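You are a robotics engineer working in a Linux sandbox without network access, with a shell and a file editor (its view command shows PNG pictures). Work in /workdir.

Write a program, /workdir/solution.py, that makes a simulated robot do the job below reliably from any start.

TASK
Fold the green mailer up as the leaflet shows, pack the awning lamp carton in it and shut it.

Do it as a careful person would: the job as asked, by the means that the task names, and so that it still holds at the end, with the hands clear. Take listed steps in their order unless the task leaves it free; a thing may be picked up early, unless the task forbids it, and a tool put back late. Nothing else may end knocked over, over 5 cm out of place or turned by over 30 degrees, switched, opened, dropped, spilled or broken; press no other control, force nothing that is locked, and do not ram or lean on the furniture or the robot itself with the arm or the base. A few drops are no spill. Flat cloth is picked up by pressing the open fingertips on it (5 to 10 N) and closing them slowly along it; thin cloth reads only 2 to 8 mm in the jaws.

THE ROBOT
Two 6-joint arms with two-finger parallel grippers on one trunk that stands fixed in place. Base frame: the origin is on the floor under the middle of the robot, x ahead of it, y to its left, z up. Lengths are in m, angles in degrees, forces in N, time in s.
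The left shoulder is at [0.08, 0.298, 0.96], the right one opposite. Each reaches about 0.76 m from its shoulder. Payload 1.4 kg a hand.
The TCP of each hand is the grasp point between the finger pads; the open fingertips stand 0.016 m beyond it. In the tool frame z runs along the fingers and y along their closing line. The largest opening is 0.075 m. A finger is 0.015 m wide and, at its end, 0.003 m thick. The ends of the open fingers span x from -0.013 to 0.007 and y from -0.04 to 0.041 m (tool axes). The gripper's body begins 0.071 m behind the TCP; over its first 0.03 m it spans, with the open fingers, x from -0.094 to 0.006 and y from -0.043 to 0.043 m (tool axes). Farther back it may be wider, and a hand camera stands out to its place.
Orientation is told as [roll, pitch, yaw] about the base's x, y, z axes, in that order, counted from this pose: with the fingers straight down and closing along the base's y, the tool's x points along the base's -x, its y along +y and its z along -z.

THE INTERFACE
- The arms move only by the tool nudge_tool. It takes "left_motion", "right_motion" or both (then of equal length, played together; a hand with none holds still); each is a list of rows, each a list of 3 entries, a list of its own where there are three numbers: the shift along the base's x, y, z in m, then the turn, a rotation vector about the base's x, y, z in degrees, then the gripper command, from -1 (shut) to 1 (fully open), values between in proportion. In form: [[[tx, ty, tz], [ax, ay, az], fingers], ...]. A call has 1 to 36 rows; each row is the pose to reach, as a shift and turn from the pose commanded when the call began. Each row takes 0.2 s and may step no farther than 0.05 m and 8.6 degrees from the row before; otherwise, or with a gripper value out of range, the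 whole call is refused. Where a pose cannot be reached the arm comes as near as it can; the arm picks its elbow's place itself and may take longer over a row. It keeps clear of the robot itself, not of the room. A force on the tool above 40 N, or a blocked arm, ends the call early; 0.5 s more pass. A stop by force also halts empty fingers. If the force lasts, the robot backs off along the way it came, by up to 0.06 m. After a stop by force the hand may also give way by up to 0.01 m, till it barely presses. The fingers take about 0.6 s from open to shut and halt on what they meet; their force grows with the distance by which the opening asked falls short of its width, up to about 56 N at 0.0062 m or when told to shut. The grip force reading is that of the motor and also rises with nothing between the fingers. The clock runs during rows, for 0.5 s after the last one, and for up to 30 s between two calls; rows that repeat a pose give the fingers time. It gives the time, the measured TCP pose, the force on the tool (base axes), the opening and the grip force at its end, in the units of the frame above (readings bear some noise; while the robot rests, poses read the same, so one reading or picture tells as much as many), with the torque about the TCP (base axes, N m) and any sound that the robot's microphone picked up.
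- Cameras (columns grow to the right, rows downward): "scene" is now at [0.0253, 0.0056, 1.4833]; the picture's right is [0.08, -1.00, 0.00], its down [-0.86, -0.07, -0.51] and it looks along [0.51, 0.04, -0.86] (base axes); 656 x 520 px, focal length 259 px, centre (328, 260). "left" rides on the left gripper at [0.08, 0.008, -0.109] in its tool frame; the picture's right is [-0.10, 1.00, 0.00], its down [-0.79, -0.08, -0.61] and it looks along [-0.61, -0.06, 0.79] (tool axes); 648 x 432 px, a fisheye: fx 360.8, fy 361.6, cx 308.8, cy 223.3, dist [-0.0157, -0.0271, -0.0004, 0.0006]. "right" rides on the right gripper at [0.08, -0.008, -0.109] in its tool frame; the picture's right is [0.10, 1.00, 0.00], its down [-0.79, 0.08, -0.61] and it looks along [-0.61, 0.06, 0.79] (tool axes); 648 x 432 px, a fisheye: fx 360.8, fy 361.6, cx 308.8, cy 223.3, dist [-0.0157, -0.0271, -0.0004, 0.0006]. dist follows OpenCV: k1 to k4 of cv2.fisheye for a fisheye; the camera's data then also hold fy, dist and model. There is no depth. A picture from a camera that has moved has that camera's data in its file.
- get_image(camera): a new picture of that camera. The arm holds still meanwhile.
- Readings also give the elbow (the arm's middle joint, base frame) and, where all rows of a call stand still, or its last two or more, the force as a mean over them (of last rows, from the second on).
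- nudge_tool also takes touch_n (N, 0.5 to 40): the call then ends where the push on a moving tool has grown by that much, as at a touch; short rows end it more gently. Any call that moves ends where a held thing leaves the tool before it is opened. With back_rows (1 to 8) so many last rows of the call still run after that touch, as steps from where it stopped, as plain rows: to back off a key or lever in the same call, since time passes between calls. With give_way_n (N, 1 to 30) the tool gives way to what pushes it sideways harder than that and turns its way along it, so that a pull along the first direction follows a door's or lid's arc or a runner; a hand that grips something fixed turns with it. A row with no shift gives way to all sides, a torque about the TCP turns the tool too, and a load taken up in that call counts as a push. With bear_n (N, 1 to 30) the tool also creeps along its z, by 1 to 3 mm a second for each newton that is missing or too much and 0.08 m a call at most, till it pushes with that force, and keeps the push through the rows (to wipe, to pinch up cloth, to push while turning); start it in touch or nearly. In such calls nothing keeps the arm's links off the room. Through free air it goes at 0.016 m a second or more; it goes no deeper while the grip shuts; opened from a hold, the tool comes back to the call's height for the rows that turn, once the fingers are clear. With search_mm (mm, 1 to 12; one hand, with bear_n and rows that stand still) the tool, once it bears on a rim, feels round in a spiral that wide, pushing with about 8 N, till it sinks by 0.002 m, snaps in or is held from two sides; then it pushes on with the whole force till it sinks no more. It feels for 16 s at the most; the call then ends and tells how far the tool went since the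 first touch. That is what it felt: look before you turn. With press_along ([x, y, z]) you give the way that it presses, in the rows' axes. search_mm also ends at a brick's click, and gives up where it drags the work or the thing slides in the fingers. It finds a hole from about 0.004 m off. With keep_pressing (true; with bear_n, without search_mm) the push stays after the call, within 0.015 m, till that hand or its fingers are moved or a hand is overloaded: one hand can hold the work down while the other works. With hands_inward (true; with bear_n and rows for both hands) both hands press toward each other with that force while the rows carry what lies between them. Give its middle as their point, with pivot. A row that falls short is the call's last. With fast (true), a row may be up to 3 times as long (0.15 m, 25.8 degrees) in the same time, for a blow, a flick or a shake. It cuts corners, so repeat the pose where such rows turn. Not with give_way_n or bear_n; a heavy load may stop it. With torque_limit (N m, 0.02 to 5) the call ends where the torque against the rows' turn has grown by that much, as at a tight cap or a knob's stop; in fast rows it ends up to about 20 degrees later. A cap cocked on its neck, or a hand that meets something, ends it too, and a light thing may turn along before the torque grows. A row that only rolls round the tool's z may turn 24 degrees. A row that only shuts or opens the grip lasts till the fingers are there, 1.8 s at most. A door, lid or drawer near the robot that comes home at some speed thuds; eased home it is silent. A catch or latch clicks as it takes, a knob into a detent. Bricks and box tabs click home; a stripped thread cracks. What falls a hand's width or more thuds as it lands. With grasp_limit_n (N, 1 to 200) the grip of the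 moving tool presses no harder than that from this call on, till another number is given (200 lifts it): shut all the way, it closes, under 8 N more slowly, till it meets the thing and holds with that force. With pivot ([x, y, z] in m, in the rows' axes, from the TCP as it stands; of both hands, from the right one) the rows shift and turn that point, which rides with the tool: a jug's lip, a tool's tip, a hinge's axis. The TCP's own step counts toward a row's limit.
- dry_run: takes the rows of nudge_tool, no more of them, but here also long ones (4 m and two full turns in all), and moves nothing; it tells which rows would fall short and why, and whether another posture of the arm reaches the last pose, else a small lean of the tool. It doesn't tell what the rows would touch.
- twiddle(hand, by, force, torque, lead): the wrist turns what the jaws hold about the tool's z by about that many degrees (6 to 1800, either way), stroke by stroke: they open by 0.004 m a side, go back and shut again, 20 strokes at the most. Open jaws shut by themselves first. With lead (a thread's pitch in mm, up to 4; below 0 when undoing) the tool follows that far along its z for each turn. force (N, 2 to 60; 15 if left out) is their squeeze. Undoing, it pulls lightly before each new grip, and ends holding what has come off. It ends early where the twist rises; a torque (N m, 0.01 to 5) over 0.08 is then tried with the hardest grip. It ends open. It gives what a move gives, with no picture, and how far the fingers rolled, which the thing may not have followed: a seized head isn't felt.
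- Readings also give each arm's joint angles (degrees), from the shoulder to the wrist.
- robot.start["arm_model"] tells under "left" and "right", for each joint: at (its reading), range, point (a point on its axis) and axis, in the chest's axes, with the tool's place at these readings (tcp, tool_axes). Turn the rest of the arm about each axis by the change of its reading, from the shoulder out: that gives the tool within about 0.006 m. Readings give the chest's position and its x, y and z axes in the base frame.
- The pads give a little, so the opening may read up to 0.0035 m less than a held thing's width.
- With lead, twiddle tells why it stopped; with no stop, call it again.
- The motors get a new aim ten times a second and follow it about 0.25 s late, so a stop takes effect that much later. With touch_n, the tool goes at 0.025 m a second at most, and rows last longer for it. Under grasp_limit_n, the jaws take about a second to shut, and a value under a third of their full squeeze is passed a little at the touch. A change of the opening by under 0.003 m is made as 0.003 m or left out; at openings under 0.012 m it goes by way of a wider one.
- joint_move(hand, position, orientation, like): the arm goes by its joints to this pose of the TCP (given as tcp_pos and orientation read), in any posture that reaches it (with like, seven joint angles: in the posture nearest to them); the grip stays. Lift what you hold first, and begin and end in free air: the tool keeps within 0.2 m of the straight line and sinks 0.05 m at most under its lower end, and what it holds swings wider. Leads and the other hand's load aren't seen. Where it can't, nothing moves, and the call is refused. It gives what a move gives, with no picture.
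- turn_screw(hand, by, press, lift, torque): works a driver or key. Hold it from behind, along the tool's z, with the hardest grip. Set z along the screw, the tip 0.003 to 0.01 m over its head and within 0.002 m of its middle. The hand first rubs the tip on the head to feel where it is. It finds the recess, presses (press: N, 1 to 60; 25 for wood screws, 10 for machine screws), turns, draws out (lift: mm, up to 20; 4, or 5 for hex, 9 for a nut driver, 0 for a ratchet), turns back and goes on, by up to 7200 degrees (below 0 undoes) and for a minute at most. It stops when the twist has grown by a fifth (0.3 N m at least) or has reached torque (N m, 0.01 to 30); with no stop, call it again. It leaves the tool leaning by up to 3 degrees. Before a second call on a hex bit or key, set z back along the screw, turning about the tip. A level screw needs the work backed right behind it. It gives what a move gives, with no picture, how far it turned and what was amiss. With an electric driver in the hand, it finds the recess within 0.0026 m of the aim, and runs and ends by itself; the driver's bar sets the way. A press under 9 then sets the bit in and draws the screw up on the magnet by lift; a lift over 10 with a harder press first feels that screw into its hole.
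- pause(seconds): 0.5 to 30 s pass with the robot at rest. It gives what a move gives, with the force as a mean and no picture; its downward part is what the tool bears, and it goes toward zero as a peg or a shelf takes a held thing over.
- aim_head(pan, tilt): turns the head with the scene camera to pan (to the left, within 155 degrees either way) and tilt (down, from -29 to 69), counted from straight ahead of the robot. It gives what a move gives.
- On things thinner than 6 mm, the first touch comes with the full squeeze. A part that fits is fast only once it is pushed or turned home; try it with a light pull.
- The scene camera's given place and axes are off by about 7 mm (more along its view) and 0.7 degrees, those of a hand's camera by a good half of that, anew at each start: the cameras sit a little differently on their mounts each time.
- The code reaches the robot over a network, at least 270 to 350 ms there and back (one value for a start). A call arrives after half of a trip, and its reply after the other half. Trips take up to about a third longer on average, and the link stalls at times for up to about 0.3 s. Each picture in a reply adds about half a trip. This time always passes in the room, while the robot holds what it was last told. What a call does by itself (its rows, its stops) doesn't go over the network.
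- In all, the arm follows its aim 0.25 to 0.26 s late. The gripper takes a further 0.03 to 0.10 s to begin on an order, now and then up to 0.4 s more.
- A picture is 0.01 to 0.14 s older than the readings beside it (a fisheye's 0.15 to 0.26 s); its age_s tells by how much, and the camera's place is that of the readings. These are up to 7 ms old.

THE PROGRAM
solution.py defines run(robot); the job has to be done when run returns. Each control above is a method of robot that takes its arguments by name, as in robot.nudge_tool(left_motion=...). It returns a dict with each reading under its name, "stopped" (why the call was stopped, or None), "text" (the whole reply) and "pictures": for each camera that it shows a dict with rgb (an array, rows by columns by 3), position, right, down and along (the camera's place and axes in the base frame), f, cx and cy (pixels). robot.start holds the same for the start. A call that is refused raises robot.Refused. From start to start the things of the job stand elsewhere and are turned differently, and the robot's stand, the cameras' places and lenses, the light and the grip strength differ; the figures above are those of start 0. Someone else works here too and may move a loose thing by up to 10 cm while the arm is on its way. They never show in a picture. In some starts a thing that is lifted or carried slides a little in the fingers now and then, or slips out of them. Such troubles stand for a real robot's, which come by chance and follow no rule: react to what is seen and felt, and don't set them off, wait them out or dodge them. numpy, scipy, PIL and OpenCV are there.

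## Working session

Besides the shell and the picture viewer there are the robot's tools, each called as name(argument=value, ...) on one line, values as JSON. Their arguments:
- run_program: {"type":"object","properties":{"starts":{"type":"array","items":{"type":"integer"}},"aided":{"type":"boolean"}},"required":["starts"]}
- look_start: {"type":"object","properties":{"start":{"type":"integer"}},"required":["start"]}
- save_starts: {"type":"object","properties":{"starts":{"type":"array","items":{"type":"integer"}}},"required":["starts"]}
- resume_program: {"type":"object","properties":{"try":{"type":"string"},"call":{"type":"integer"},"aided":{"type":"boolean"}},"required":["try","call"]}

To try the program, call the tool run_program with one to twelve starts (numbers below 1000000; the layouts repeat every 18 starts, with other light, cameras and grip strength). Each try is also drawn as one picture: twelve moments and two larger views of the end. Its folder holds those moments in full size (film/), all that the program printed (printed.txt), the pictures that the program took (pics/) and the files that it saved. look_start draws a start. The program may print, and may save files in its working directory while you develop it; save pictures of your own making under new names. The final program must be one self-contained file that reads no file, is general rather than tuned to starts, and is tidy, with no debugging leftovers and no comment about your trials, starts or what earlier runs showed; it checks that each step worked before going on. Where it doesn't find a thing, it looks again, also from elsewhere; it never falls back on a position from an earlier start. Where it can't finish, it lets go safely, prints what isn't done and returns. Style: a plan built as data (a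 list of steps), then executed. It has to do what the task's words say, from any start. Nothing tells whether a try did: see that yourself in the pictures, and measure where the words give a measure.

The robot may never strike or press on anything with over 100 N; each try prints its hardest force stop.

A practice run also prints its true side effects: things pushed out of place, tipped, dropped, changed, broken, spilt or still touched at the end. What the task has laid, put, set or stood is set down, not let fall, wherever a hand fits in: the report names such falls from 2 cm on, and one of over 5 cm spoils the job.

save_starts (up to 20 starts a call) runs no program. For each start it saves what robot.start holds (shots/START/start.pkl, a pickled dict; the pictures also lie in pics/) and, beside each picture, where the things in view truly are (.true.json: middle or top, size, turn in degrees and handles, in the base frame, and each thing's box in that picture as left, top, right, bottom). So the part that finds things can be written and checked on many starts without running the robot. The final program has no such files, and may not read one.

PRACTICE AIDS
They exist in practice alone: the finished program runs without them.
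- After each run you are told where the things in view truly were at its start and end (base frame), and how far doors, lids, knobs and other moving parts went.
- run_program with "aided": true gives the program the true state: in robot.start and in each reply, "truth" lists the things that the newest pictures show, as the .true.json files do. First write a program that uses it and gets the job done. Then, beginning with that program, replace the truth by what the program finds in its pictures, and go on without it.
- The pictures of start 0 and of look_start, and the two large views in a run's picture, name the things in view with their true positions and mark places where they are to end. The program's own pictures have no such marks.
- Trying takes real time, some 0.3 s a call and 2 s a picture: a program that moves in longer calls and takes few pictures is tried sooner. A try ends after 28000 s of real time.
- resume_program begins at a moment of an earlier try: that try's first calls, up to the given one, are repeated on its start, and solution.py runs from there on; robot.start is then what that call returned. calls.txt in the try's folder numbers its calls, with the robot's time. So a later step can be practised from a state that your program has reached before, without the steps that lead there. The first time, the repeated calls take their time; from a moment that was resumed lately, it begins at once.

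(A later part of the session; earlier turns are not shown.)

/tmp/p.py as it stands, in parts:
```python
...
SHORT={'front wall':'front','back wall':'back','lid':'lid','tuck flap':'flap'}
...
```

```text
truly, at the start (base frame, m): green mailer middle [0.288, 0.057, 0.741], turned -103.0 degrees; awning lamp carton middle [0.482, -0.116, 0.759], turned -83.0 degrees; green mailer inside top [0.291, 0.056, 0.743], turned -103.0 degrees; green mailer left outer wall middle [0.319, 0.194, 0.742], turned to -0.0 degrees (shut 90.0, open 0.0); green mailer left wall top middle [0.327, 0.228, 0.742], turned to -0.0 degrees (shut 90.0, open 0.0); green mailer back wall middle [0.383, 0.035, 0.741], turned to -0.0 degrees (shut 90.0, open 0.0); green mailer front wall middle [0.192, 0.08, 0.742], turned to 0.0 degrees (shut 90.0, open 0.0); green mailer left back ear middle [0.412, 0.167, 0.741], turned to 0.0 degrees (shut 90.0, open 0.0); green mailer left front ear middle [0.224, 0.211, 0.742], turned to -0.0 degrees (shut 90.0, open 0.0); green mailer left inner wall middle [0.335, 0.261, 0.742], turned to -0.0 degrees (shut 90.0, open 0.0); green mailer right outer wall middle [0.256, -0.079, 0.741], turned to 0.0 degrees (shut 90.0, open 0.0); green mailer lid middle [0.477, 0.013, 0.741], turned to -0.0 degrees (shut 90.0, open 0.0); green mailer left lid wing middle [0.506, 0.131, 0.741], turned to 0.0 degrees (shut 90.0, open 0.0); green mailer right back ear middle [0.351, -0.096, 0.741], turned to 0.0 degrees (shut 90.0, open 0.0); green mailer right front ear middle [0.163, -0.052, 0.741], turned to 0.0 degrees (shut 90.0, open 0.0); green mailer right wall top middle [0.248, -0.113, 0.741], turned to -0.0 degrees (shut 90.0, open 0.0)
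truly, at the end (base frame, m): green mailer left wall top middle [0.379, 0.25, 0.804], turned to 90.6 degrees (shut 90.0, open 0.0); green mailer left outer wall middle [0.38, 0.253, 0.773], turned to 89.6 degrees (shut 90.0, open 0.0); green mailer left inner wall middle [0.377, 0.247, 0.773], turned to 88.7 degrees (shut 90.0, open 0.0); green mailer left lid wing middle [0.374, 0.238, 0.779], turned to 103.0 degrees (shut 90.0, open 0.0); green mailer front wall middle [0.277, 0.178, 0.773], turned to 89.4 degrees (shut 90.0, open 0.0); green mailer tuck flap middle [0.28, 0.177, 0.772], turned to 88.1 degrees (shut 90.0, open 0.0); drill bit middle [0.415, -0.21, 0.743], turned -7.0 degrees; green mailer lid middle [0.34, 0.152, 0.802], turned to 91.5 degrees (shut 90.0, open 0.0)
truly, parts that move: green mailer left outer wall turns from 90 (shut) to 0 (open) degrees: -0 at the start, -0 to 96.8 on the way, 89.6 at the end; green mailer left wall top turns from 90 (shut) to 0 (open) degrees: -0 at the start, -0.5 to 98.5 on the way, 90.6 at the end; green mailer back wall turns from 90 (shut) to 0 (open) degrees: -0 at the start, -0.5 to 91.2 on the way, 90.6 at the end; green mailer front wall turns from 90 (shut) to 0 (open) degrees: 0 at the start, 0 to 151.9 on the way, 89.4 at the end; green mailer left back ear turns from 90 (shut) to 0 (open) degrees: 0 at the start, 0 to 171.3 on the way, 89.6 at the end; green mailer left front ear turns from 90 (shut) to 0 (open) degrees: -0 at the start, -48.1 to 172 on the way, 89.6 at the end; green mailer left inner wall turns from 90 (shut) to 0 (open) degrees: -0 at the start, -0 to 107.6 on the way, 88.7 at the end; green mailer right outer wall turns from 90 (shut) to 0 (open) degrees: 0 at the start, 0 to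 94.2 on the way, 89.6 at the end

start 175: the program ran to its end; ended at 1022 s after 451 calls; force stops 0; side effects: none; picture: runs/045_start175/film.png
truly, at the start (base frame, m): green mailer middle [0.307, 0.184, 0.741], turned -85.0 degrees; awning lamp carton middle [0.704, -0.133, 0.756], turned 59.0 degrees; green mailer inside top [0.311, 0.184, 0.743], turned -85.0 degrees; green mailer left outer wall middle [0.295, 0.323, 0.741], turned to 0.0 degrees (shut 90.0, open 0.0); green mailer back wall middle [0.405, 0.192, 0.741], turned to -0.0 degrees (shut 90.0, open 0.0); green mailer left back ear middle [0.392, 0.326, 0.741], turned to 0.0 degrees (shut 90.0, open 0.0); green mailer left wall top middle [0.292, 0.358, 0.741], turned to 0.0 degrees (shut 90.0, open 0.0); green mailer front wall middle [0.21, 0.175, 0.741], turned to 0.0 degrees (shut 90.0, open 0.0); green mailer left front ear middle [0.199, 0.31, 0.741], turned to -0.0 degrees (shut 90.0, open 0.0); green mailer left inner wall middle [0.289, 0.392, 0.741], turned to 0.0 degrees (shut 90.0, open 0.0); green mailer lid middle [0.501, 0.201, 0.741], turned to -0.0 degrees (shut 90.0, open 0.0); green mailer left lid wing middle [0.492, 0.321, 0.741], turned to 0.0 degrees (shut 90.0, open 0.0); green mailer right outer wall middle [0.319, 0.044, 0.741], turned to 0.0 degrees (shut 90.0, open 0.0); green mailer right back ear middle [0.415, 0.058, 0.741], turned to 0.0 degrees (shut 90.0, open 0.0); green mailer right front ear middle [0.223, 0.041, 0.741], turned to -0.0 degrees (shut 90.0, open 0.0); green mailer right wall top middle [0.322, 0.01, 0.741], turned to 0.0 degrees (shut 90.0, open 0.0)
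truly, at the end (base frame, m): green mailer middle [0.353, 0.151, 0.741], turned -111.0 degrees; green mailer left wall top middle [0.391, 0.249, 0.804], turned to 90.6 degrees (shut 90.0, open 0.0); green mailer left outer wall middle [0.392, 0.252, 0.773], turned to 89.6 degrees (shut 90.0, open 0.0); green mailer left inner wall middle [0.389, 0.246, 0.773], turned to 88.8 degrees (shut 90.0, open 0.0); green mailer left lid wing middle [0.386, 0.237, 0.779], turned to 103.0 degrees (shut 90.0, open 0.0); green mailer front wall middle [0.29, 0.175, 0.773], turned to 89.4 degrees (shut 90.0, open 0.0); green mailer tuck flap middle [0.293, 0.174, 0.772], turned to 88.1 degrees (shut 90.0, open 0.0); green mailer lid middle [0.354, 0.151, 0.802], turned to 91.5 degrees (shut 90.0, open 0.0)
truly, parts that move: green mailer left outer wall turns from 90 (shut) to 0 (open) degrees: 0 at the start, 0 to 94.9 on the way, 89.6 at the end; green mailer back wall turns from 90 (shut) to 0 (open) degrees: -0 at the start, -0.5 to 91.2 on the way, 90.6 at the end; green mailer left back ear turns from 90 (shut) to 0 (open) degrees: 0 at the start, 0 to 171 on the way, 89.6 at the end; green mailer left wall top turns from 90 (shut) to 0 (open) degrees: 0 at the start, -0.4 to 98.7 on the way, 90.6 at the end; green mailer front wall turns from 90 (shut) to 0 (open) degrees: 0 at the start, 0 to 148.8 on the way, 89.4 at the end; green mailer left front ear turns from 90 (shut) to 0 (open) degrees: -0 at the start, -36.1 to 172 on the way, 89.6 at the end; green mailer left inner wall turns from 90 (shut) to 0 (open) degrees: 0 at the start, 0 to 109.4 on the way, 88.8 at the end; green mailer lid turns from 90 (shut) to 0 (open) degrees: -0 at the start, -21.3 to 91.5 on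 the way, 91.5 at the end

start 176: the program ran to its end; ended at 1002 s after 444 calls; force stops 0; side effects: none; picture: runs/045_start176/film.png
truly, at the start (base frame, m): green mailer middle [0.248, 0.164, 0.741], turned -89.0 degrees; awning lamp carton middle [0.602, -0.141, 0.756], turned 173.0 degrees; green mailer inside top [0.252, 0.164, 0.743], turned -89.0 degrees; green mailer left back ear middle [0.343, 0.3, 0.741], turned to 0.0 degrees (shut 90.0, open 0.0); green mailer left lid wing middle [0.442, 0.287, 0.741], turned to 0.0 degrees (shut 90.0, open 0.0); green mailer back wall middle [0.346, 0.166, 0.741], turned to -0.0 degrees (shut 90.0, open 0.0); green mailer lid middle [0.442, 0.167, 0.741], turned to -0.0 degrees (shut 90.0, open 0.0); green mailer left outer wall middle [0.246, 0.304, 0.741], turned to 0.0 degrees (shut 90.0, open 0.0); green mailer left wall top middle [0.246, 0.339, 0.741], turned to 0.0 degrees (shut 90.0, open 0.0); green mailer left inner wall middle [0.245, 0.374, 0.741], turned to 0.0 degrees (shut 90.0, open 0.0); green mailer tuck flap middle [0.535, 0.168, 0.741], turned to -0.0 degrees (shut 90.0, open 0.0); green mailer left front ear middle [0.15, 0.298, 0.741], turned to -0.0 degrees (shut 90.0, open 0.0); green mailer right lid wing middle [0.446, 0.046, 0.741], turned to 0.0 degrees (shut 90.0, open 0.0); green mailer right back ear middle [0.346, 0.031, 0.741], turned to 0.0 degrees (shut 90.0, open 0.0); green mailer front wall middle [0.15, 0.163, 0.741], turned to 0.0 degrees (shut 90.0, open 0.0); mailer leaflet middle [0.707, 0.259, 0.873], turned -89.0 degrees
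truly, at the end (base frame, m): green mailer left wall top middle [0.378, 0.252, 0.804], turned to 92.3 degrees (shut 90.0, open 0.0); green mailer left outer wall middle [0.379, 0.255, 0.773], turned to 89.6 degrees (shut 90.0, open 0.0); green mailer left inner wall middle [0.377, 0.248, 0.773], turned to 87.0 degrees (shut 90.0, open 0.0); green mailer left lid wing middle [0.374, 0.239, 0.779], turned to 103.0 degrees (shut 90.0, open 0.0); green mailer front wall middle [0.281, 0.173, 0.773], turned to 89.4 degrees (shut 90.0, open 0.0); green mailer lid middle [0.346, 0.152, 0.802], turned to 91.5 degrees (shut 90.0, open 0.0)
truly, parts that move: green mailer left back ear turns from 90 (shut) to 0 (open) degrees: 0 at the start, 0 to 172 on the way, 89.6 at the end; green mailer left lid wing turns from 90 (shut) to 0 (open) degrees: 0 at the start, 0 to 172 on the way, 103 at the end; green mailer back wall turns from 90 (shut) to 0 (open) degrees: -0 at the start, -0.5 to 91.2 on the way, 90.6 at the end; green mailer lid turns from 90 (shut) to 0 (open) degrees: -0 at the start, -21.8 to 91.5 on the way, 91.5 at the end; green mailer left outer wall turns from 90 (shut) to 0 (open) degrees: 0 at the start, -0.1 to 98.4 on the way, 89.6 at the end; green mailer left wall top turns from 90 (shut) to 0 (open) degrees: 0 at the start, -0.4 to 97.9 on the way, 92.3 at the end; green mailer left inner wall turns from 90 (shut) to 0 (open) degrees: 0 at the start, 0 to 110.7 on the way, 87 at the end; green mailer tuck flap turns from 90 (shut) to 0 (open) degrees: -0 at the start, -0.5 to 115.2 on the way, 88.1 at the end

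start 177: the program ran to its end; ended at 970 s after 459 calls; force stops 0; side effects: none; picture: runs/045_start177/film.png
truly, at the start (base frame, m): green mailer middle [0.406, 0.09, 0.741], turned -52.0 degrees; awning lamp carton middle [0.728, -0.151, 0.756], turned 116.0 degrees; green mailer inside top [0.409, 0.093, 0.743], turned -52.0 degrees; green mailer right front ear middle [0.412, -0.075, 0.741], turned to -0.0 degrees (shut 90.0, open 0.0); drill bit middle [0.515, -0.21, 0.743], turned -7.0 degrees; green mailer left outer wall middle [0.32, 0.201, 0.741], turned to 0.0 degrees (shut 90.0, open 0.0); green mailer left wall top middle [0.299, 0.229, 0.741], turned to 0.0 degrees (shut 90.0, open 0.0); green mailer left front ear middle [0.247, 0.138, 0.741], turned to -0.0 degrees (shut 90.0, open 0.0); green mailer left inner wall middle [0.278, 0.256, 0.741], turned to 0.0 degrees (shut 90.0, open 0.0); green mailer right wall top middle [0.513, -0.048, 0.741], turned to 0.0 degrees (shut 90.0, open 0.0); green mailer right outer wall middle [0.492, -0.02, 0.741], turned to 0.0 degrees (shut 90.0, open 0.0); green mailer right inner wall middle [0.534, -0.075, 0.741], turned to 0.0 degrees (shut 90.0, open 0.0); green mailer front wall middle [0.329, 0.031, 0.741], turned to 0.0 degrees (shut 90.0, open 0.0); green mailer left back ear middle [0.4, 0.256, 0.741], turned to 0.0 degrees (shut 90.0, open 0.0); green mailer back wall middle [0.483, 0.151, 0.741], turned to -0.0 degrees (shut 90.0, open 0.0); green mailer left lid wing middle [0.487, 0.306, 0.741], turned to 0.0 degrees (shut 90.0, open 0.0)
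truly, at the end (base frame, m): green mailer middle [0.361, 0.145, 0.741], turned -114.0 degrees; green mailer left front ear middle [0.369, 0.256, 0.773], turned to 89.6 degrees (shut 90.0, open 0.0); green mailer left wall top middle [0.403, 0.242, 0.804], turned to 93.9 degrees (shut 90.0, open 0.0); green mailer left lid wing middle [0.397, 0.23, 0.789], turned to 103.0 degrees (shut 90.0, open 0.0); green mailer left outer wall middle [0.404, 0.245, 0.773], turned to 89.6 degrees (shut 90.0, open 0.0); green mailer left inner wall middle [0.402, 0.238, 0.773], turned to 85.5 degrees (shut 90.0, open 0.0); green mailer tuck flap middle [0.303, 0.17, 0.79], turned to 93.6 degrees (shut 90.0, open 0.0); green mailer front wall middle [0.299, 0.172, 0.773], turned to 88.5 degrees (shut 90.0, open 0.0); green mailer lid middle [0.363, 0.144, 0.811], turned to 84.6 degrees (shut 90.0, open 0.0)
truly, parts that move: green mailer right front ear turns from 90 (shut) to 0 (open) degrees: -0 at the start, -47.5 to 172 on the way, 89.6 at the end; green mailer left outer wall turns from 90 (shut) to 0 (open) degrees: 0 at the start, 0 to 94.2 on the way, 89.6 at the end; green mailer left wall top turns from 90 (shut) to 0 (open) degrees: 0 at the start, -0.2 to 98.6 on the way, 93.9 at the end; green mailer left front ear turns from 90 (shut) to 0 (open) degrees: -0 at the start, -47.5 to 172 on the way, 89.6 at the end; green mailer left inner wall turns from 90 (shut) to 0 (open) degrees: 0 at the start, 0 to 107.2 on the way, 85.5 at the end; green mailer right wall top turns from 90 (shut) to 0 (open) degrees: 0 at the start, -0.2 to 99.5 on the way, 82 at the end; green mailer right outer wall turns from 90 (shut) to 0 (open) degrees: 0 at the start, 0 to 93.5 on the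 way, 89.6 at the end; green mailer right inner wall turns from 90 (shut) to 0 (open) degrees: 0 at the start, 0 to 109.6 on the way, 97.3 at the end

start 178: the program ran to its end; ended at 966 s after 430 calls; force stops 0; side effects: none; picture: runs/045_start178/film.png
truly, at the start (base frame, m): green mailer middle [0.32, 0.164, 0.741], turned -64.0 degrees; awning lamp carton middle [0.633, -0.252, 0.756], turned -169.0 degrees; green mailer inside top [0.324, 0.166, 0.743], turned -64.0 degrees; green mailer back wall middle [0.409, 0.207, 0.741], turned to -0.0 degrees (shut 90.0, open 0.0); green mailer left outer wall middle [0.259, 0.29, 0.741], turned to 0.0 degrees (shut 90.0, open 0.0); green mailer left back ear middle [0.348, 0.328, 0.741], turned to 0.0 degrees (shut 90.0, open 0.0); green mailer front wall middle [0.232, 0.121, 0.741], turned to 0.0 degrees (shut 90.0, open 0.0); green mailer left wall top middle [0.244, 0.321, 0.741], turned to 0.0 degrees (shut 90.0, open 0.0); green mailer lid middle [0.495, 0.249, 0.741], turned to -0.0 degrees (shut 90.0, open 0.0); green mailer left front ear middle [0.174, 0.243, 0.741], turned to -0.0 degrees (shut 90.0, open 0.0); green mailer right outer wall middle [0.382, 0.038, 0.741], turned to 0.0 degrees (shut 90.0, open 0.0); green mailer right back ear middle [0.466, 0.085, 0.741], turned to 0.0 degrees (shut 90.0, open 0.0); green mailer left inner wall middle [0.229, 0.352, 0.741], turned to 0.0 degrees (shut 90.0, open 0.0); green mailer left lid wing middle [0.444, 0.358, 0.741], turned to 0.0 degrees (shut 90.0, open 0.0); green mailer right wall top middle [0.397, 0.007, 0.741], turned to 0.0 degrees (shut 90.0, open 0.0); green mailer right front ear middle [0.292, 0.0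, 0.741], turned to -0.0 degrees (shut 90.0, open 0.0)
truly, at the end (base frame, m): green mailer left wall top middle [0.395, 0.244, 0.804], turned to 93.0 degrees (shut 90.0, open 0.0); green mailer left outer wall middle [0.396, 0.247, 0.773], turned to 89.6 degrees (shut 90.0, open 0.0); green mailer left inner wall middle [0.393, 0.24, 0.773], turned to 86.3 degrees (shut 90.0, open 0.0); green mailer left lid wing middle [0.39, 0.231, 0.779], turned to 103.0 degrees (shut 90.0, open 0.0); green mailer front wall middle [0.294, 0.171, 0.773], turned to 89.5 degrees (shut 90.0, open 0.0); green mailer lid middle [0.356, 0.146, 0.802], turned to 91.5 degrees (shut 90.0, open 0.0); drill bit middle [0.465, -0.21, 0.743], turned -7.0 degrees
truly, parts that move: green mailer back wall turns from 90 (shut) to 0 (open) degrees: -0 at the start, -0.5 to 91.2 on the way, 90.6 at the end; green mailer left outer wall turns from 90 (shut) to 0 (open) degrees: 0 at the start, 0 to 96.8 on the way, 89.6 at the end; green mailer left back ear turns from 90 (shut) to 0 (open) degrees: 0 at the start, 0 to 172 on the way, 89.6 at the end; green mailer front wall turns from 90 (shut) to 0 (open) degrees: 0 at the start, 0 to 158.7 on the way, 89.5 at the end; green mailer left wall top turns from 90 (shut) to 0 (open) degrees: 0 at the start, -0.4 to 99.2 on the way, 93 at the end; green mailer lid turns from 90 (shut) to 0 (open) degrees: -0 at the start, -21.7 to 91.5 on the way, 91.5 at the end; green mailer left front ear turns from 90 (shut) to 0 (open) degrees: -0 at the start, -70.7 to 172 on the way, 89.6 at the end; green mailer right outer wall turns from 90 (shut) to 0 (open) degrees: 0 at the start, 0 to 94.4 on the way, 89.6 at the end

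start 179: the program ran to its end; ended at 1088 s after 475 calls; force stops 2, the hardest at 62 N; side effects: none; picture: runs/045_start179/film.png
truly, at the start (base frame, m): green mailer middle [0.394, 0.292, 0.741], turned -61.0 degrees; awning lamp carton middle [0.653, -0.022, 0.756], turned 143.0 degrees; green mailer inside top [0.398, 0.294, 0.743], turned -61.0 degrees; green mailer left outer wall middle [0.327, 0.415, 0.741], turned to 0.0 degrees (shut 90.0, open 0.0); green mailer left wall top middle [0.311, 0.445, 0.741], turned to 0.0 degrees (shut 90.0, open 0.0); green mailer left inner wall middle [0.294, 0.475, 0.741], turned to 0.0 degrees (shut 90.0, open 0.0); green mailer left front ear middle [0.245, 0.364, 0.741], turned to -0.0 degrees (shut 90.0, open 0.0); green mailer left back ear middle [0.415, 0.456, 0.741], turned to 0.0 degrees (shut 90.0, open 0.0); green mailer front wall middle [0.308, 0.245, 0.741], turned to 0.0 degrees (shut 90.0, open 0.0); green mailer back wall middle [0.481, 0.339, 0.741], turned to -0.0 degrees (shut 90.0, open 0.0); green mailer left lid wing middle [0.509, 0.491, 0.741], turned to 0.0 degrees (shut 90.0, open 0.0); green mailer lid middle [0.565, 0.385, 0.741], turned to -0.0 degrees (shut 90.0, open 0.0); green mailer right outer wall middle [0.461, 0.169, 0.741], turned to 0.0 degrees (shut 90.0, open 0.0); green mailer right front ear middle [0.374, 0.127, 0.741], turned to -0.0 degrees (shut 90.0, open 0.0); green mailer right back ear middle [0.544, 0.22, 0.741], turned to 0.0 degrees (shut 90.0, open 0.0); green mailer right wall top middle [0.478, 0.138, 0.741], turned to 0.0 degrees (shut 90.0, open 0.0)
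truly, at the end (base frame, m): green mailer left wall top middle [0.393, 0.246, 0.804], turned to 93.3 degrees (shut 90.0, open 0.0); green mailer left outer wall middle [0.394, 0.249, 0.773], turned to 89.6 degrees (shut 90.0, open 0.0); green mailer left inner wall middle [0.392, 0.242, 0.773], turned to 86.0 degrees (shut 90.0, open 0.0); green mailer left lid wing middle [0.388, 0.233, 0.779], turned to 103.0 degrees (shut 90.0, open 0.0); green mailer front wall middle [0.291, 0.174, 0.773], turned to 89.4 degrees (shut 90.0, open 0.0); green mailer tuck flap middle [0.294, 0.173, 0.772], turned to 88.1 degrees (shut 90.0, open 0.0); green mailer lid middle [0.354, 0.148, 0.802], turned to 91.5 degrees (shut 90.0, open 0.0)
truly, parts that move: green mailer left outer wall turns from 90 (shut) to 0 (open) degrees: 0 at the start, 0 to 95.4 on the way, 89.6 at the end; green mailer left wall top turns from 90 (shut) to 0 (open) degrees: 0 at the start, -0.1 to 98.5 on the way, 93.3 at the end; green mailer left inner wall turns from 90 (shut) to 0 (open) degrees: 0 at the start, 0 to 108.4 on the way, 86 at the end; green mailer left front ear turns from 90 (shut) to 0 (open) degrees: -0 at the start, -37.3 to 172 on the way, 89.6 at the end; green mailer left back ear turns from 90 (shut) to 0 (open) degrees: 0 at the start, 0 to 171.1 on the way, 89.6 at the end; green mailer front wall turns from 90 (shut) to 0 (open) degrees: 0 at the start, 0 to 149.1 on the way, 89.4 at the end; green mailer back wall turns from 90 (shut) to 0 (open) degrees: -0 at the start, -0.2 to 91.2 on the way, 90.6 at the end; green mailer left lid wing turns from 90 (shut) to 0 (open) degrees: 0 at the start, 0 to 172 on the way, 103 at the end
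```

```bash
cd /workdir; cat > /tmp/w/over.sh <<'E'
for r in /workdir/runs/$1_start*; do echo -n "$(basename $r | cut -c10-): "; grep -E "^[a-z_ ]+: |TEXT.*(force|blocked|leant|SHORT)|travel spare|astray" $r/log.txt | sed -E 's/^ +TEXT //; s/stopped in row [0-9]+ //; s/the //g; s/^ +//' | grep -v "wing has slipped" | cut -c1-75 | tr '\n' ';' | cut -c1-${2:-420} | tr -d '\n'; echo -n " R: "; grep -E "^== " $r/log.txt | sed -E 's/ \[.*//' | grep -v -E "stand_by|raise_back" | uniq -d | cut -c4- | tr '\n' ';'; grep -E "^(real)" $r/log.txt | tr '\n' ' '; echo; done
E
sh /tmp/w/over.sh 045; cat /tmp/batch.txt | cut -c1-200
```

```text
164:  R: fold_wing r;real 4510 cpu 62 
165: pry: something has been moved;hold_blank: something has been moved;fold_back_ear: something has been moved;hold_blank: something has been moved;hold_blank: something has been moved;raise back wall: hold_blank has not worked;hold_blank: something has been moved;hold_blank: something has been moved;raise back wall: hold_blank has not worked;hold_blank: something has been moved;hold_blank: something has been moved;raise R: pry l left back ear;hold_blank r;fold_back_ear r;hold_blank r;real 1139 cpu 40 
166:  R: pry l right inner;fold_wing r;pack r;real 4726 cpu 76 
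170: 189 (right hand): arm was blocked (hand on something outside);raise front wall: raise_front has not worked;fold tuck flap and far wing: fold_wing has not worked;fold tuck flap and far wing: fold_wing has not worked;try: _run(Spy(robot)); R: raise_front r;fold_wing r;fold_wing r;real 5090 cpu 81 
171: 295 (left hand): force on tool passed its limit at 40 N (readings are from ;lock_wall: left hand was stopped; R: lock_wall l;fold_wing r;real 4754 cpu 72 
172: pry: something has been moved;hold_blank: something has been moved;fold_back_ear: something has been moved;drag: something has been moved;hold_front: something has been moved;stand_back: something has been moved;lock_wall: something has been moved;lock_wall: something has been moved;move_box: something has been moved;fold_wing: something has been moved; R: pry l left back ear;hold_blank r;fold_back_ear l;drag l left inner;hold_front l;stand_back l;lock_wall r;lock_wall l;move_box l;fold_wing r;real 4993 cpu 93 
173:  R: fold_wing r;real 4616 cpu 71 
175:  R: fold_wing r;pack r;real 4696 cpu 68 
176: 166 left hand SHORT: row 2 (row 2: joint 4 at its end (1 is at shoulder); s;drag: left hand was stopped; R: fold_wing r;real 4487 cpu 77 
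177: close_lid: tuck flap has stayed outside; R: fold_wing r;pack r;real 4513 cpu 68 
178:  R: real 4296 cpu 69 
179: carry: right hand was stopped;carry: jaws are empty;carry: jaws are empty;set_aside: carton has slipped from jaws;29 (right hand): force on tool passed its limit at 62 N (readings are from ;34 right hand SHORT: row 3 (row 3: arm would meet robot's body; short by 0.;35 (right hand): force on tool passed its limit at 48 N (readings are from ; R: set_aside r;fold_wing r;real 4693 cpu 75 
0 FAIL lid=-5 flap=3 LW=-0 RW=1 carton [366,-238,16] -19 767s | drag: the mailer has slipped from the jaws | lock_wall: the right inner wall has not gone down | lock_wall: the right inner wall has not
1 FAIL lid=-10 flap=61 LW=104 RW=102 carton [333,-182,16] -152 1068s | drag: the mailer has slipped from the jaws | fold_wing: the right wing has slipped | pack: the right hand was stopped | pack: the
2 OK lid=92 flap=88 LW=100 RW=103 carton [3,-7,19] 0 907s |  
3 FAIL lid=-0 flap=0 LW=1 RW=1 carton [412,90,16] 62 184s | drag: the jaws have missed the card | drag: the jaws have missed the card | lay the blank out and start its side panels: drag has not worked
4 FAIL lid=0 flap=-0 LW=0 RW=0 carton [153,416,16] 32 160s | drag: the jaws have missed the card | drag: the jaws have missed the card | lay the blank out and start its side panels: drag has not worke
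5 OK lid=91 flap=88 LW=102 RW=103 carton [1,-15,19] 179 919s | stand_back: the left hand was stopped 
6 OK lid=92 flap=87 LW=100 RW=101 carton [1,-11,19] -10 907s | stand_back: the left hand was stopped 
7 FAIL lid=-6 flap=-3 LW=3 RW=3 carton [414,152,16] 25 796s | lock_wall: the left hand was stopped | lock_wall: the left hand was stopped | roll the far side wall in: lock_wall has not worked | hold_f
8 OK lid=92 flap=88 LW=101 RW=105 carton [1,-5,19] 179 918s | fold_wing: the right wing has slipped 
9 FAIL lid=-3 flap=2 LW=-2 RW=-0 carton [431,215,16] 39 620s | stand_back: the left hand was stopped | set_front: the front wall is blocked | roll the far side wall in: set_front has not worked | hold
10 OK lid=92 flap=88 LW=100 RW=101 carton [1,-13,19] 179 972s | stand_back: the left hand was stopped | stand_back: the left hand was stopped | roll the far side wall in: stand_back has not worked 
11 OK lid=92 flap=88 LW=98 RW=102 carton [3,-5,19] -17 918s | stand_back: the left hand was stopped | fold_wing: the right wing has slipped 
12 FAIL lid=0 flap=0 LW=100 RW=-1 carton [337,-199,16] -113 909s | fold_wing: the left wing has slipped | fold_wing: the left wing has slipped | fold_wing: the left wing has slipped | fold the near wi
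13 OK lid=92 flap=88 LW=102 RW=103 carton [4,-10,19] 179 916s | stand_back: the left hand was stopped 
14 OK lid=92 flap=88 LW=103 RW=103 carton [0,-14,19] -1 865s |  
15 FAIL lid=-3 flap=2 LW=-3 RW=-1 carton [386,-69,16] 161 672s | stand_back: the left hand was stopped | lock_wall: the right inner wall has not gone down | lock_wall: the right inner wall has not gon
16 OK lid=92 flap=88 LW=100 RW=103 carton [1,-15,19] 0 871s | fold_flap: the jaws have missed the card 
17 OK lid=92 flap=87 LW=101 RW=98 carton [1,-15,19] 0 940s |  
```

```bash
cd /workdir; sh /tmp/w/over.sh 045 2>/dev/null | head -60; wc -l src/*.py
```

```text
164:  R: fold_wing r;real 4510 cpu 62 
165: pry: something has been moved;hold_blank: something has been moved;fold_back_ear: something has been moved;hold_blank: something has been moved;hold_blank: something has been moved;raise back wall: hold_blank has not worked;hold_blank: something has been moved;hold_blank: something has been moved;raise back wall: hold_blank has not worked;hold_blank: something has been moved;hold_blank: something has been moved;raise R: pry l left back ear;hold_blank r;fold_back_ear r;hold_blank r;real 1139 cpu 40 
166:  R: pry l right inner;fold_wing r;pack r;real 4726 cpu 76 
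170: 189 (right hand): arm was blocked (hand on something outside);raise front wall: raise_front has not worked;fold tuck flap and far wing: fold_wing has not worked;fold tuck flap and far wing: fold_wing has not worked;try: _run(Spy(robot)); R: raise_front r;fold_wing r;fold_wing r;real 5090 cpu 81 
171: 295 (left hand): force on tool passed its limit at 40 N (readings are from ;lock_wall: left hand was stopped; R: lock_wall l;fold_wing r;real 4754 cpu 72 
172: pry: something has been moved;hold_blank: something has been moved;fold_back_ear: something has been moved;drag: something has been moved;hold_front: something has been moved;stand_back: something has been moved;lock_wall: something has been moved;lock_wall: something has been moved;move_box: something has been moved;fold_wing: something has been moved; R: pry l left back ear;hold_blank r;fold_back_ear l;drag l left inner;hold_front l;stand_back l;lock_wall r;lock_wall l;move_box l;fold_wing r;real 4993 cpu 93 
173:  R: fold_wing r;real 4616 cpu 71 
175:  R: fold_wing r;pack r;real 4696 cpu 68 
176: 166 left hand SHORT: row 2 (row 2: joint 4 at its end (1 is at shoulder); s;drag: left hand was stopped; R: fold_wing r;real 4487 cpu 77 
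177: close_lid: tuck flap has stayed outside; R: fold_wing r;pack r;real 4513 cpu 68 
178:  R: real 4296 cpu 69 
179: carry: right hand was stopped;carry: jaws are empty;carry: jaws are empty;set_aside: carton has slipped from jaws;29 (right hand): force on tool passed its limit at 62 N (readings are from ;34 right hand SHORT: row 3 (row 3: arm would meet robot's body; short by 0.;35 (right hand): force on tool passed its limit at 48 N (readings are from ; R: set_aside r;fold_wing r;real 4693 cpu 75 
   183 src/belief.py
    38 src/body.py
    43 src/cam.py
   135 src/carton.py
   378 src/folds.py
   214 src/hands.py
     1 src/head.py
    96 src/job.py
   134 src/kin.py
   152 src/lid.py
   136 src/model.py
   204 src/motion.py
    48 src/mount.py
   205 src/plan.py
   162 src/route.py
   173 src/sight.py
    36 src/table.py
  2338 total
```

```bash
cd /workdir; cat src/job.py
```

```text
class Failed(Exception):
    """A step has not done what it should."""


def expect(holds, otherwise):
    if not holds:
        raise Failed(otherwise)


class Job(Rig):
    """The robot with what it believes: the poses of the mailer (`box`) and the carton, and the creases' angles.
    Ways are given in the mailer's frame."""

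    def __init__(self, robot):
        super().__init__(robot)
        self.mounts = {side: fit_mount(View(robot.start["pictures"][side]), side, arm.opening) for side, arm in self.arms.items()}
        self.belief, self.angle, self.table, self.places, self.attempt = Belief(), {}, None, [], 0
        self.put(MAILER_AT, place_at(0.35, 0, -90))

    def recall(self):
        self.box, self.carton = self.belief.mailer(), self.belief.carton()
        self.angle.update(self.belief.angles())
        for arm in self.arms.values():
            arm.offset = self.belief.offset(arm.side)

    def put(self, at, T, spread=0.01):
        self.belief.put(at, T, spread)
        self.recall()

    def bend(self, angles, spread, surely=False):
        for name, angle in angles.items():
            self.belief.bend(name, angle, spread, surely)
        self.recall()

    def fix(self, angles):
        for name, angle in angles.items():
            self.belief.fix(name, angle)
        self.recall()

    def view(self, side=None):
        """A new picture from a hand, or from the head."""
        picture = self.note(self.robot.get_image(camera=side or "scene"))["pictures"][side or "scene"]
        if side:
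            self.belief.repose(side, self.arms[side].joints)
        view = View(picture, side, self.arms[side].joints, self.mounts[side]) if side else View(picture)
        self.belief.set_camera(view)
        return view

    def look(self, *arms):
        """Brings the belief up to date with the head's camera and some hands'; tells whether the things are where they were."""
        views = [self.view(), *(self.view(arm.side) for arm in arms)]
        canvases, held = list(map(Canvas, views)), any(arm.holding for arm in self.arms.values())
        mailer = [] if held else self.find_again(views[0], MAILER, fold(self.angle), self.box, 30e-4)
        telling = [view for view in views if self.belief.carton_on_table and (not view.side or self.misses_carton(view))]
        carton = [T for view in telling for T in self.find_again(view, CARTON, CARTON_FACES, self.carton, 6e-4)]
        for T in carton[-1:]:
            self.put(CARTON_AT, T)
        self.belief.loosen()
        guesses = [self.belief]
        for T in mailer:
            guesses.append(copy.deepcopy(self.belief))
            guesses[-1].put(MAILER_AT, T)
        self.belief = max(guesses, key=lambda belief: belief.fit(canvases))
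        self.recall()
        return self.belief is guesses[0] and not carton

    def misses_carton(self, view):
        """Whether a camera close by sees the bare table where the carton is believed to be."""
        place = shadow(view.T[:3, 3], CARTON, carried(self.carton, CARTON_FACES))
        return gap(view.T, self.carton)[0] < 0.26 and np.sum(place * table_map(view, view.colours.wood)) > 0.55 * place.sum()

    def find_again(self, view, shape, faces, T, least):
        """Where else a thing may be, if more than some area of its colour shows where it is not believed to be."""
        evidence = self.table.evidence(view, shape)
        showing = ndimage.binary_opening(evidence > 0.7, np.ones((2, 2)))

        def stray(T):
            return np.sum(showing * (1 - grown(shadow(view.T[:3, 3], shape, carried(T, faces)), 0.012))) * CELL ** 2

        found = search(view, evidence, shape, faces, T, 90)[0] if stray(T) > least else T
        return [found] if stray(found) < stray(T) - 0.7 * least and not close_to(found, T, 0.018, 8) else []

    def now(self, arm):
        return arm.wanted().carried(inverse(self.box))

    def measured(self, arm):
        return inverse(self.box) @ arm.measured()

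    def tries(self, arm, *ways, step=FAST, grip=None):
        """Takes a hand through some ways; tells whether it got through."""
        return self.move({arm: [w.but(pace=min(w.pace, step)).carried(self.box) for w in ways]}, grip)

    def go(self, arm, *ways, **how):
        expect(self.tries(arm, *ways, **how), f"the {arm.side} hand was stopped")
```

```bash
cd /workdir; cat src/plan.py; cat src/table.py
```

```text
def survey(job):
    """Finds the things with the head's camera, and learns the cameras' errors from a first look of each hand."""
    for arm in job.arms.values():
        park(job, arm)
    for pan, tilt in ((0, 58), (-25, 54), (25, 54), (0, 42), (0, 68)):
        job.note(job.robot.aim_head(pan=pan, tilt=tilt))
        view = job.view()
        mailer, seen = search(view, table_map(view, view.colours.evidence[MAILER]), MAILER, FLAT, job.box, 180)
        covered = silhouette(view, MAILER, carried(mailer, FLAT))
        if seen > 0.6 and view.colours.wood.mean() > 0.01:
            evidence = Table(view, covered).evidence(view, CARTON)
            carton, seen = search(view, evidence, CARTON, CARTON_FACES, place_at(0.55, 0, 0) @ CARTON_LYING, 90)
        if seen > 0.6:
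            break
    expect(seen > 0.6, "the mailer or the carton is not to be seen")
    covered += silhouette(view, CARTON, carried(carton, CARTON_FACES))
    job.table = Table(view, covered)
    job.put(MAILER_AT, mailer, 0.03)
    job.put(CARTON_AT, carton, 0.03)
    job.belief.absorb(view)
    job.recall()
    for arm in job.arms.values():
        stand_by(job, arm)
        job.look(arm)
    job.belief.set_camera(view)
    job.table = Table(view, covered)


# Where the hands work beside the blank, and where the table must bear it and the fingers.
HAND_SPOTS = np.array([(u, v, 0) for u, v in both_halves([(END_U, 0), (0.17, 0.093)])])
BORNE = np.array([(u, v, 0) for u, v in both_halves([(END_U + 0.012, 0), (0.05, -LID_V - 0.012)])])


def from_work(job, points):
    """How far points lie outside the room that the work needs, from where the blank is to where it is folded up."""
    points, places = points * (1, 1, 0) + TABLE * UP, [job.box, *job.places]
    passed = [blend(places[0], places[1], 0.5), *places]
    local = np.vstack([apply(inverse(T), points) for T in passed])
    spots = np.vstack([apply(T, HAND_SPOTS) for T in job.places])
    return min(MAILER.clearance(FLAT, local).min() - 0.03, np.linalg.norm(points[:, None] - spots, axis=2).min() - 0.1)


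def work_places(job, side):
    """For the arm of one side as the nearer one: how poor the best places for the work are; where the blank can lie flat;
    and where it is folded up once its lid is off the table."""
    table, s = job.table, MIRROR[side]
    raised = np.vstack([apply(M, MAILER.rings[name]) for name, M in fold({"back": 36}).items()])
    blank = np.vstack([MAILER.points[::3], HAND_SPOTS * 1.08])
    options = sorted((((x - 0.41) / 0.03) ** 2 + ((y - 0.17) / 0.04) ** 2 + (turn_by / 12) ** 2, x, -s * y, turn_by - 90)
                     for x in np.arange(0.41, 0.5, 0.01) for y in np.arange(0.09, 0.26, 0.01) for turn_by in range(-25, 26, 5))
    best = np.inf, None, None
    for cost, *where in options:
        if cost > best[0]:
            break
        T = place_at(*where)
        nearer = [T @ pose(p=-d * AWAY) for d in np.arange(0.04 if table.from_edge(apply(T, -0.1 * AWAY[None])) > 0.02 else 0, 0.116, 0.005)]
        flat = next((F for F in nearer if table.from_leaflet(apply(F, MAILER.rings["flap"])).min() > 0.008), nearer[-1])
        lacking = vec(0.015 - min(table.from_others(apply(P, blank)) for P in (T, flat)), 0.015 - table.from_leaflet(apply(T, raised)).min(),
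                      0.012 - table.from_edge(apply(T, BORNE)), 0.012 - table.from_edge(apply(flat, BORNE[[0, 3]])))
        cost += np.sum((np.maximum(lacking, 0) / 0.003) ** 2)
        if cost < best[0]:
            best = cost, flat, T
    return best[0] + ((best[2][1, 3] - job.box[1, 3]) / 0.15) ** 2, *best[1:]


class Step:
    """An action of one arm. A step with a goal is left out while that holds, and is checked by a look afterward."""

    def __init__(self, action, arm, *arguments, goal=None, tries=2):
        self.action, self.arm, self.arguments, self.goal, self.tries = action, arm, arguments, goal, tries


def make_plan(job):
    """The stages of the job, each with its steps. The near arm is the one on whose side the mailer is folded."""
    places = {side: work_places(job, side) for side in SIDES}
    near = job.arms[min(SIDES, key=lambda side: places[side][0])]
    far, s = job.other(near), MIRROR[near.side]
    job.places = flat, work = places[near.side][1:]
    last = place_at(0.37, -s * 0.14, -90 + s * 18)
    packer = min((near, far), key=lambda arm: np.linalg.norm(arm_base(arm.side) - job.carton[:3, 3]) - 0.15 * (arm is far))
    trace('plan', near.side, packer.side, round(places[near.side][0], 1), [(*T[:2, 3].round(3).tolist(), round(bearing(T))) for T in job.places])

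    def bent(name, least):
        return lambda: job.angle[name] > least

    def fixed(name):
        return lambda: name in job.belief.fixed

    def lies_at(T, distance=0.025, degrees=6):
        return lambda: close_to(job.box, T, distance, degrees)

    def moved(arm, T, press):
        return Step(move_box, arm, T, press, goal=lambda: lies_at(T)() and arm.holding)

    def started(side, name):
        return Step(pry, near, f"{side} {name}", goal=bent(f"{side} {name}", 7), tries=4)

    def locked(arm, clicks):
        return Step(lock_wall, arm, clicks, goal=fixed(arm.side + " inner"))

    def back_ear(arm, u):
        return [started(arm.side, "back ear"), Step(stand_by, arm), Step(hold_blank, job.other(arm), u, 0.05),
                Step(fold_back_ear, arm, goal=bent(arm.side + " back ear", 72)), Step(stand_by, job.other(arm))]

    def front_ear(arm):
        return [front_held(job.other(arm)), Step(fold_front_ear, arm, goal=bent(arm.side + " front ear", 68)),
                Step(fold_outer_wall, arm, goal=bent(arm.side + " outer", 30), tries=3), Step(stand_by, arm)]

    def front_held(arm):
        return Step(hold_front, arm, goal=lambda: arm.holding and gripping(arm))

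    cleared = Step(set_aside, packer, goal=lambda: from_work(job, apply(job.carton, CARTON_POINTS)) > 0, tries=4)
    laid_out = [cleared, Step(park, far), started(near.side, "back ear"), Step(drag, near, near.side + " back ear", flat, goal=lies_at(flat))]
    return [
        ("lay the blank out and start its side panels",
         [*laid_out, started(near.side, "inner"), started(far.side, "back ear"), started(far.side, "inner")]),
        ("crease the near back ear", back_ear(near, 0.03)),
        ("crease the far back ear", back_ear(far, 0.02)),
        ("raise the back wall",
         [Step(hold_blank, far, 0.05, -0.03), Step(raise_back, near, 0, goal=bent("back", 15)),
          Step(raise_back, near, 30, goal=bent("back", 31)), Step(let_go, far), Step(park, far)]),
        ("draw the blank to the work place",
         [cleared, started(near.side, "inner"), Step(drag, near, near.side + " inner", work, goal=lies_at(work, 0.02, 5))]),
        ("raise the front wall", [Step(raise_front, far, goal=bent("front", 68), tries=1), Step(stand_by, far)]),
        ("fold the far front ear in", [*front_ear(far), Step(release_front, near), Step(stand_by, near)]),
        ("fold the near front ear in", front_ear(near)[:-1]),
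        ("roll the far side wall in",
         [front_held(far), Step(stand_back, near), Step(set_front, far, tries=1), locked(far, 2),
          Step(unpinch, near)]),
        ("roll the near side wall in",
         [Step(take_wall, far, goal=lambda: gripping(far)), locked(near, 4), Step(unpinch, near), Step(press_top, near), Step(stand_by, near)]),
        ("fold the near wing",
         [moved(far, place_at(0.39, -s * 0.17, -90 - s * 24), 3), Step(unpinch, far), Step(press_top, far), Step(hold_box, far, {"lid": 2, near.side + " wing": 120}),
          Step(fold_wing, near, goal=fixed(near.side + " wing"), tries=3), Step(stand_by, far)]),
        ("fold the tuck flap and the far wing",
         [moved(near, last, 11), Step(fold_flap, far, goal=bent("flap", 30)),
          Step(fold_wing, far, 26, goal=fixed(far.side + " wing"), tries=4), Step(stand_by, far), Step(unpinch, near), Step(stand_by, near)]),
        ("pack the carton",
         [Step(fetch_box, near, last, goal=lies_at(last, 0.04, 14)), Step(pack, packer, goal=lambda: not job.belief.carton_on_table, tries=5)]),
        ("shut the lid", [Step(close_lid, near, goal=bent("lid", 80), tries=1)]),
    ]


def do_step(job, step):
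    for job.attempt in range(step.tries):
        if step.goal and step.goal():
            return
        trace('==', step.action.__name__, step.arm.side[0], *[a for a in step.arguments if isinstance(a, str)])
        try:
            step.action(job, step.arm, *step.arguments)
            if not step.goal:
                return
        except Failed as failure:
            print(f"{step.action.__name__}: {failure}")
            withdraw(job, step.arm)
            job.belief.take_back()
        job.look(step.arm)
    expect(step.goal and step.goal(), f"{step.action.__name__} has not worked")


def recover(job):
    """Frees both hands and looks at the mailer anew."""
    for arm in job.arms.values():
        withdraw(job, arm)
    if "back" not in job.belief.fixed:
        job.bend({"back": min(job.angle["back"], rest_after(85))}, 5, surely=True)
    job.look()
    for arm in job.arms.values():
        try:
            stand_by(job, arm)
        except Failed:
            withdraw(job, arm)
    job.belief.question(name for name in CREASES if "top" not in name)
    job.look(*job.arms.values())


def do_stage(job, title, stage, rounds=3):
    """Tells whether a stage got done; after a failure it is begun again with free hands."""
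    for _ in range(rounds):
        try:
            for step in stage:
                do_step(job, step)
            return True
        except Failed as failure:
            print(f"{title}: {failure}")
            recover(job)
    return False


def run(robot):
    job = Job(robot)
    try:
        survey(job)
        plan = make_plan(job)
        while plan and do_stage(job, *plan[0]):
            plan.pop(0)
        print("Not done: " + "; ".join(title for title, _ in plan) if plan else "The mailer is folded, packed and shut.")
        for arm in job.arms.values():
            park(job, arm)
    except (Failed, robot.Refused) as failure:
        print(f"Given up: {failure}")
        for arm in job.arms.values():
            withdraw(job, arm)


def depth_in(mask):
    return cv2.distanceTransform(np.uint8(mask > 0.5), cv2.DIST_L2, 3) * CELL


class Table:
    """A map of the table from a picture in which the known things are `covered`: its top, the leaflet that
    stands on it, and what else lies there."""

    def __init__(self, view, covered):
        wood, light = table_map(view, view.colours.wood), view.colours.light
        covered = grown(table_map(view, covered), 0.01)
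        patches = ndimage.label(ndimage.binary_opening(wood > 0.5, iterations=3))[0]
        sizes = np.bincount(patches.ravel(), patches.ravel() > 0, 1)
        top = fill(MAP_SIZE, [cv2.convexHull(np.argwhere((sizes >= 0.25 * sizes.max())[patches])[:, ::-1])[:, 0]])
        self.leaflet = search(view, top * (1 - 2 * np.maximum(wood, covered)), LEAFLET, LEAFLET_FACES, place_at(0.65, 0, -90), 66)[0]
        behind = grown(shadow(view.T[:3, 3], LEAFLET, carried(self.leaflet, LEAFLET_FACES)), 0.01)
        self.inside, self.open = depth_in(top), grown(top, 0.025) * (1 - behind)
        darker = table_map(view, (cv2.medianBlur(np.uint8(light), 11) - light) / (light + 10)) > 0.13
        marks = ndimage.label(grown(darker & (self.inside > 0.035) & (covered + grown(behind, 0.02) == 0), 0.011))[0]
        lengths = vec(0, *(np.hypot(*marks[patch].shape) * CELL for patch in ndimage.find_objects(marks)))
        self.bare = depth_in(lengths[marks] < 0.08) + 0.008

    def evidence(self, view, shape):
        """The map of a picture's evidence for a shape, without the leaflet's drawings and the room around."""
        return table_map(view, view.colours.evidence[shape]) * self.open

    def from_edge(self, points):
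        return sample(self.inside, cells(points)).min()

    def from_others(self, points):
        return sample(self.bare, cells(points)).min()

    def from_leaflet(self, points):
        return box_clearance(self.leaflet @ LEAFLET_FACES["board"] @ pose(p=-0.02 * UP), (0.42, 0.3, 0.04), points)
```

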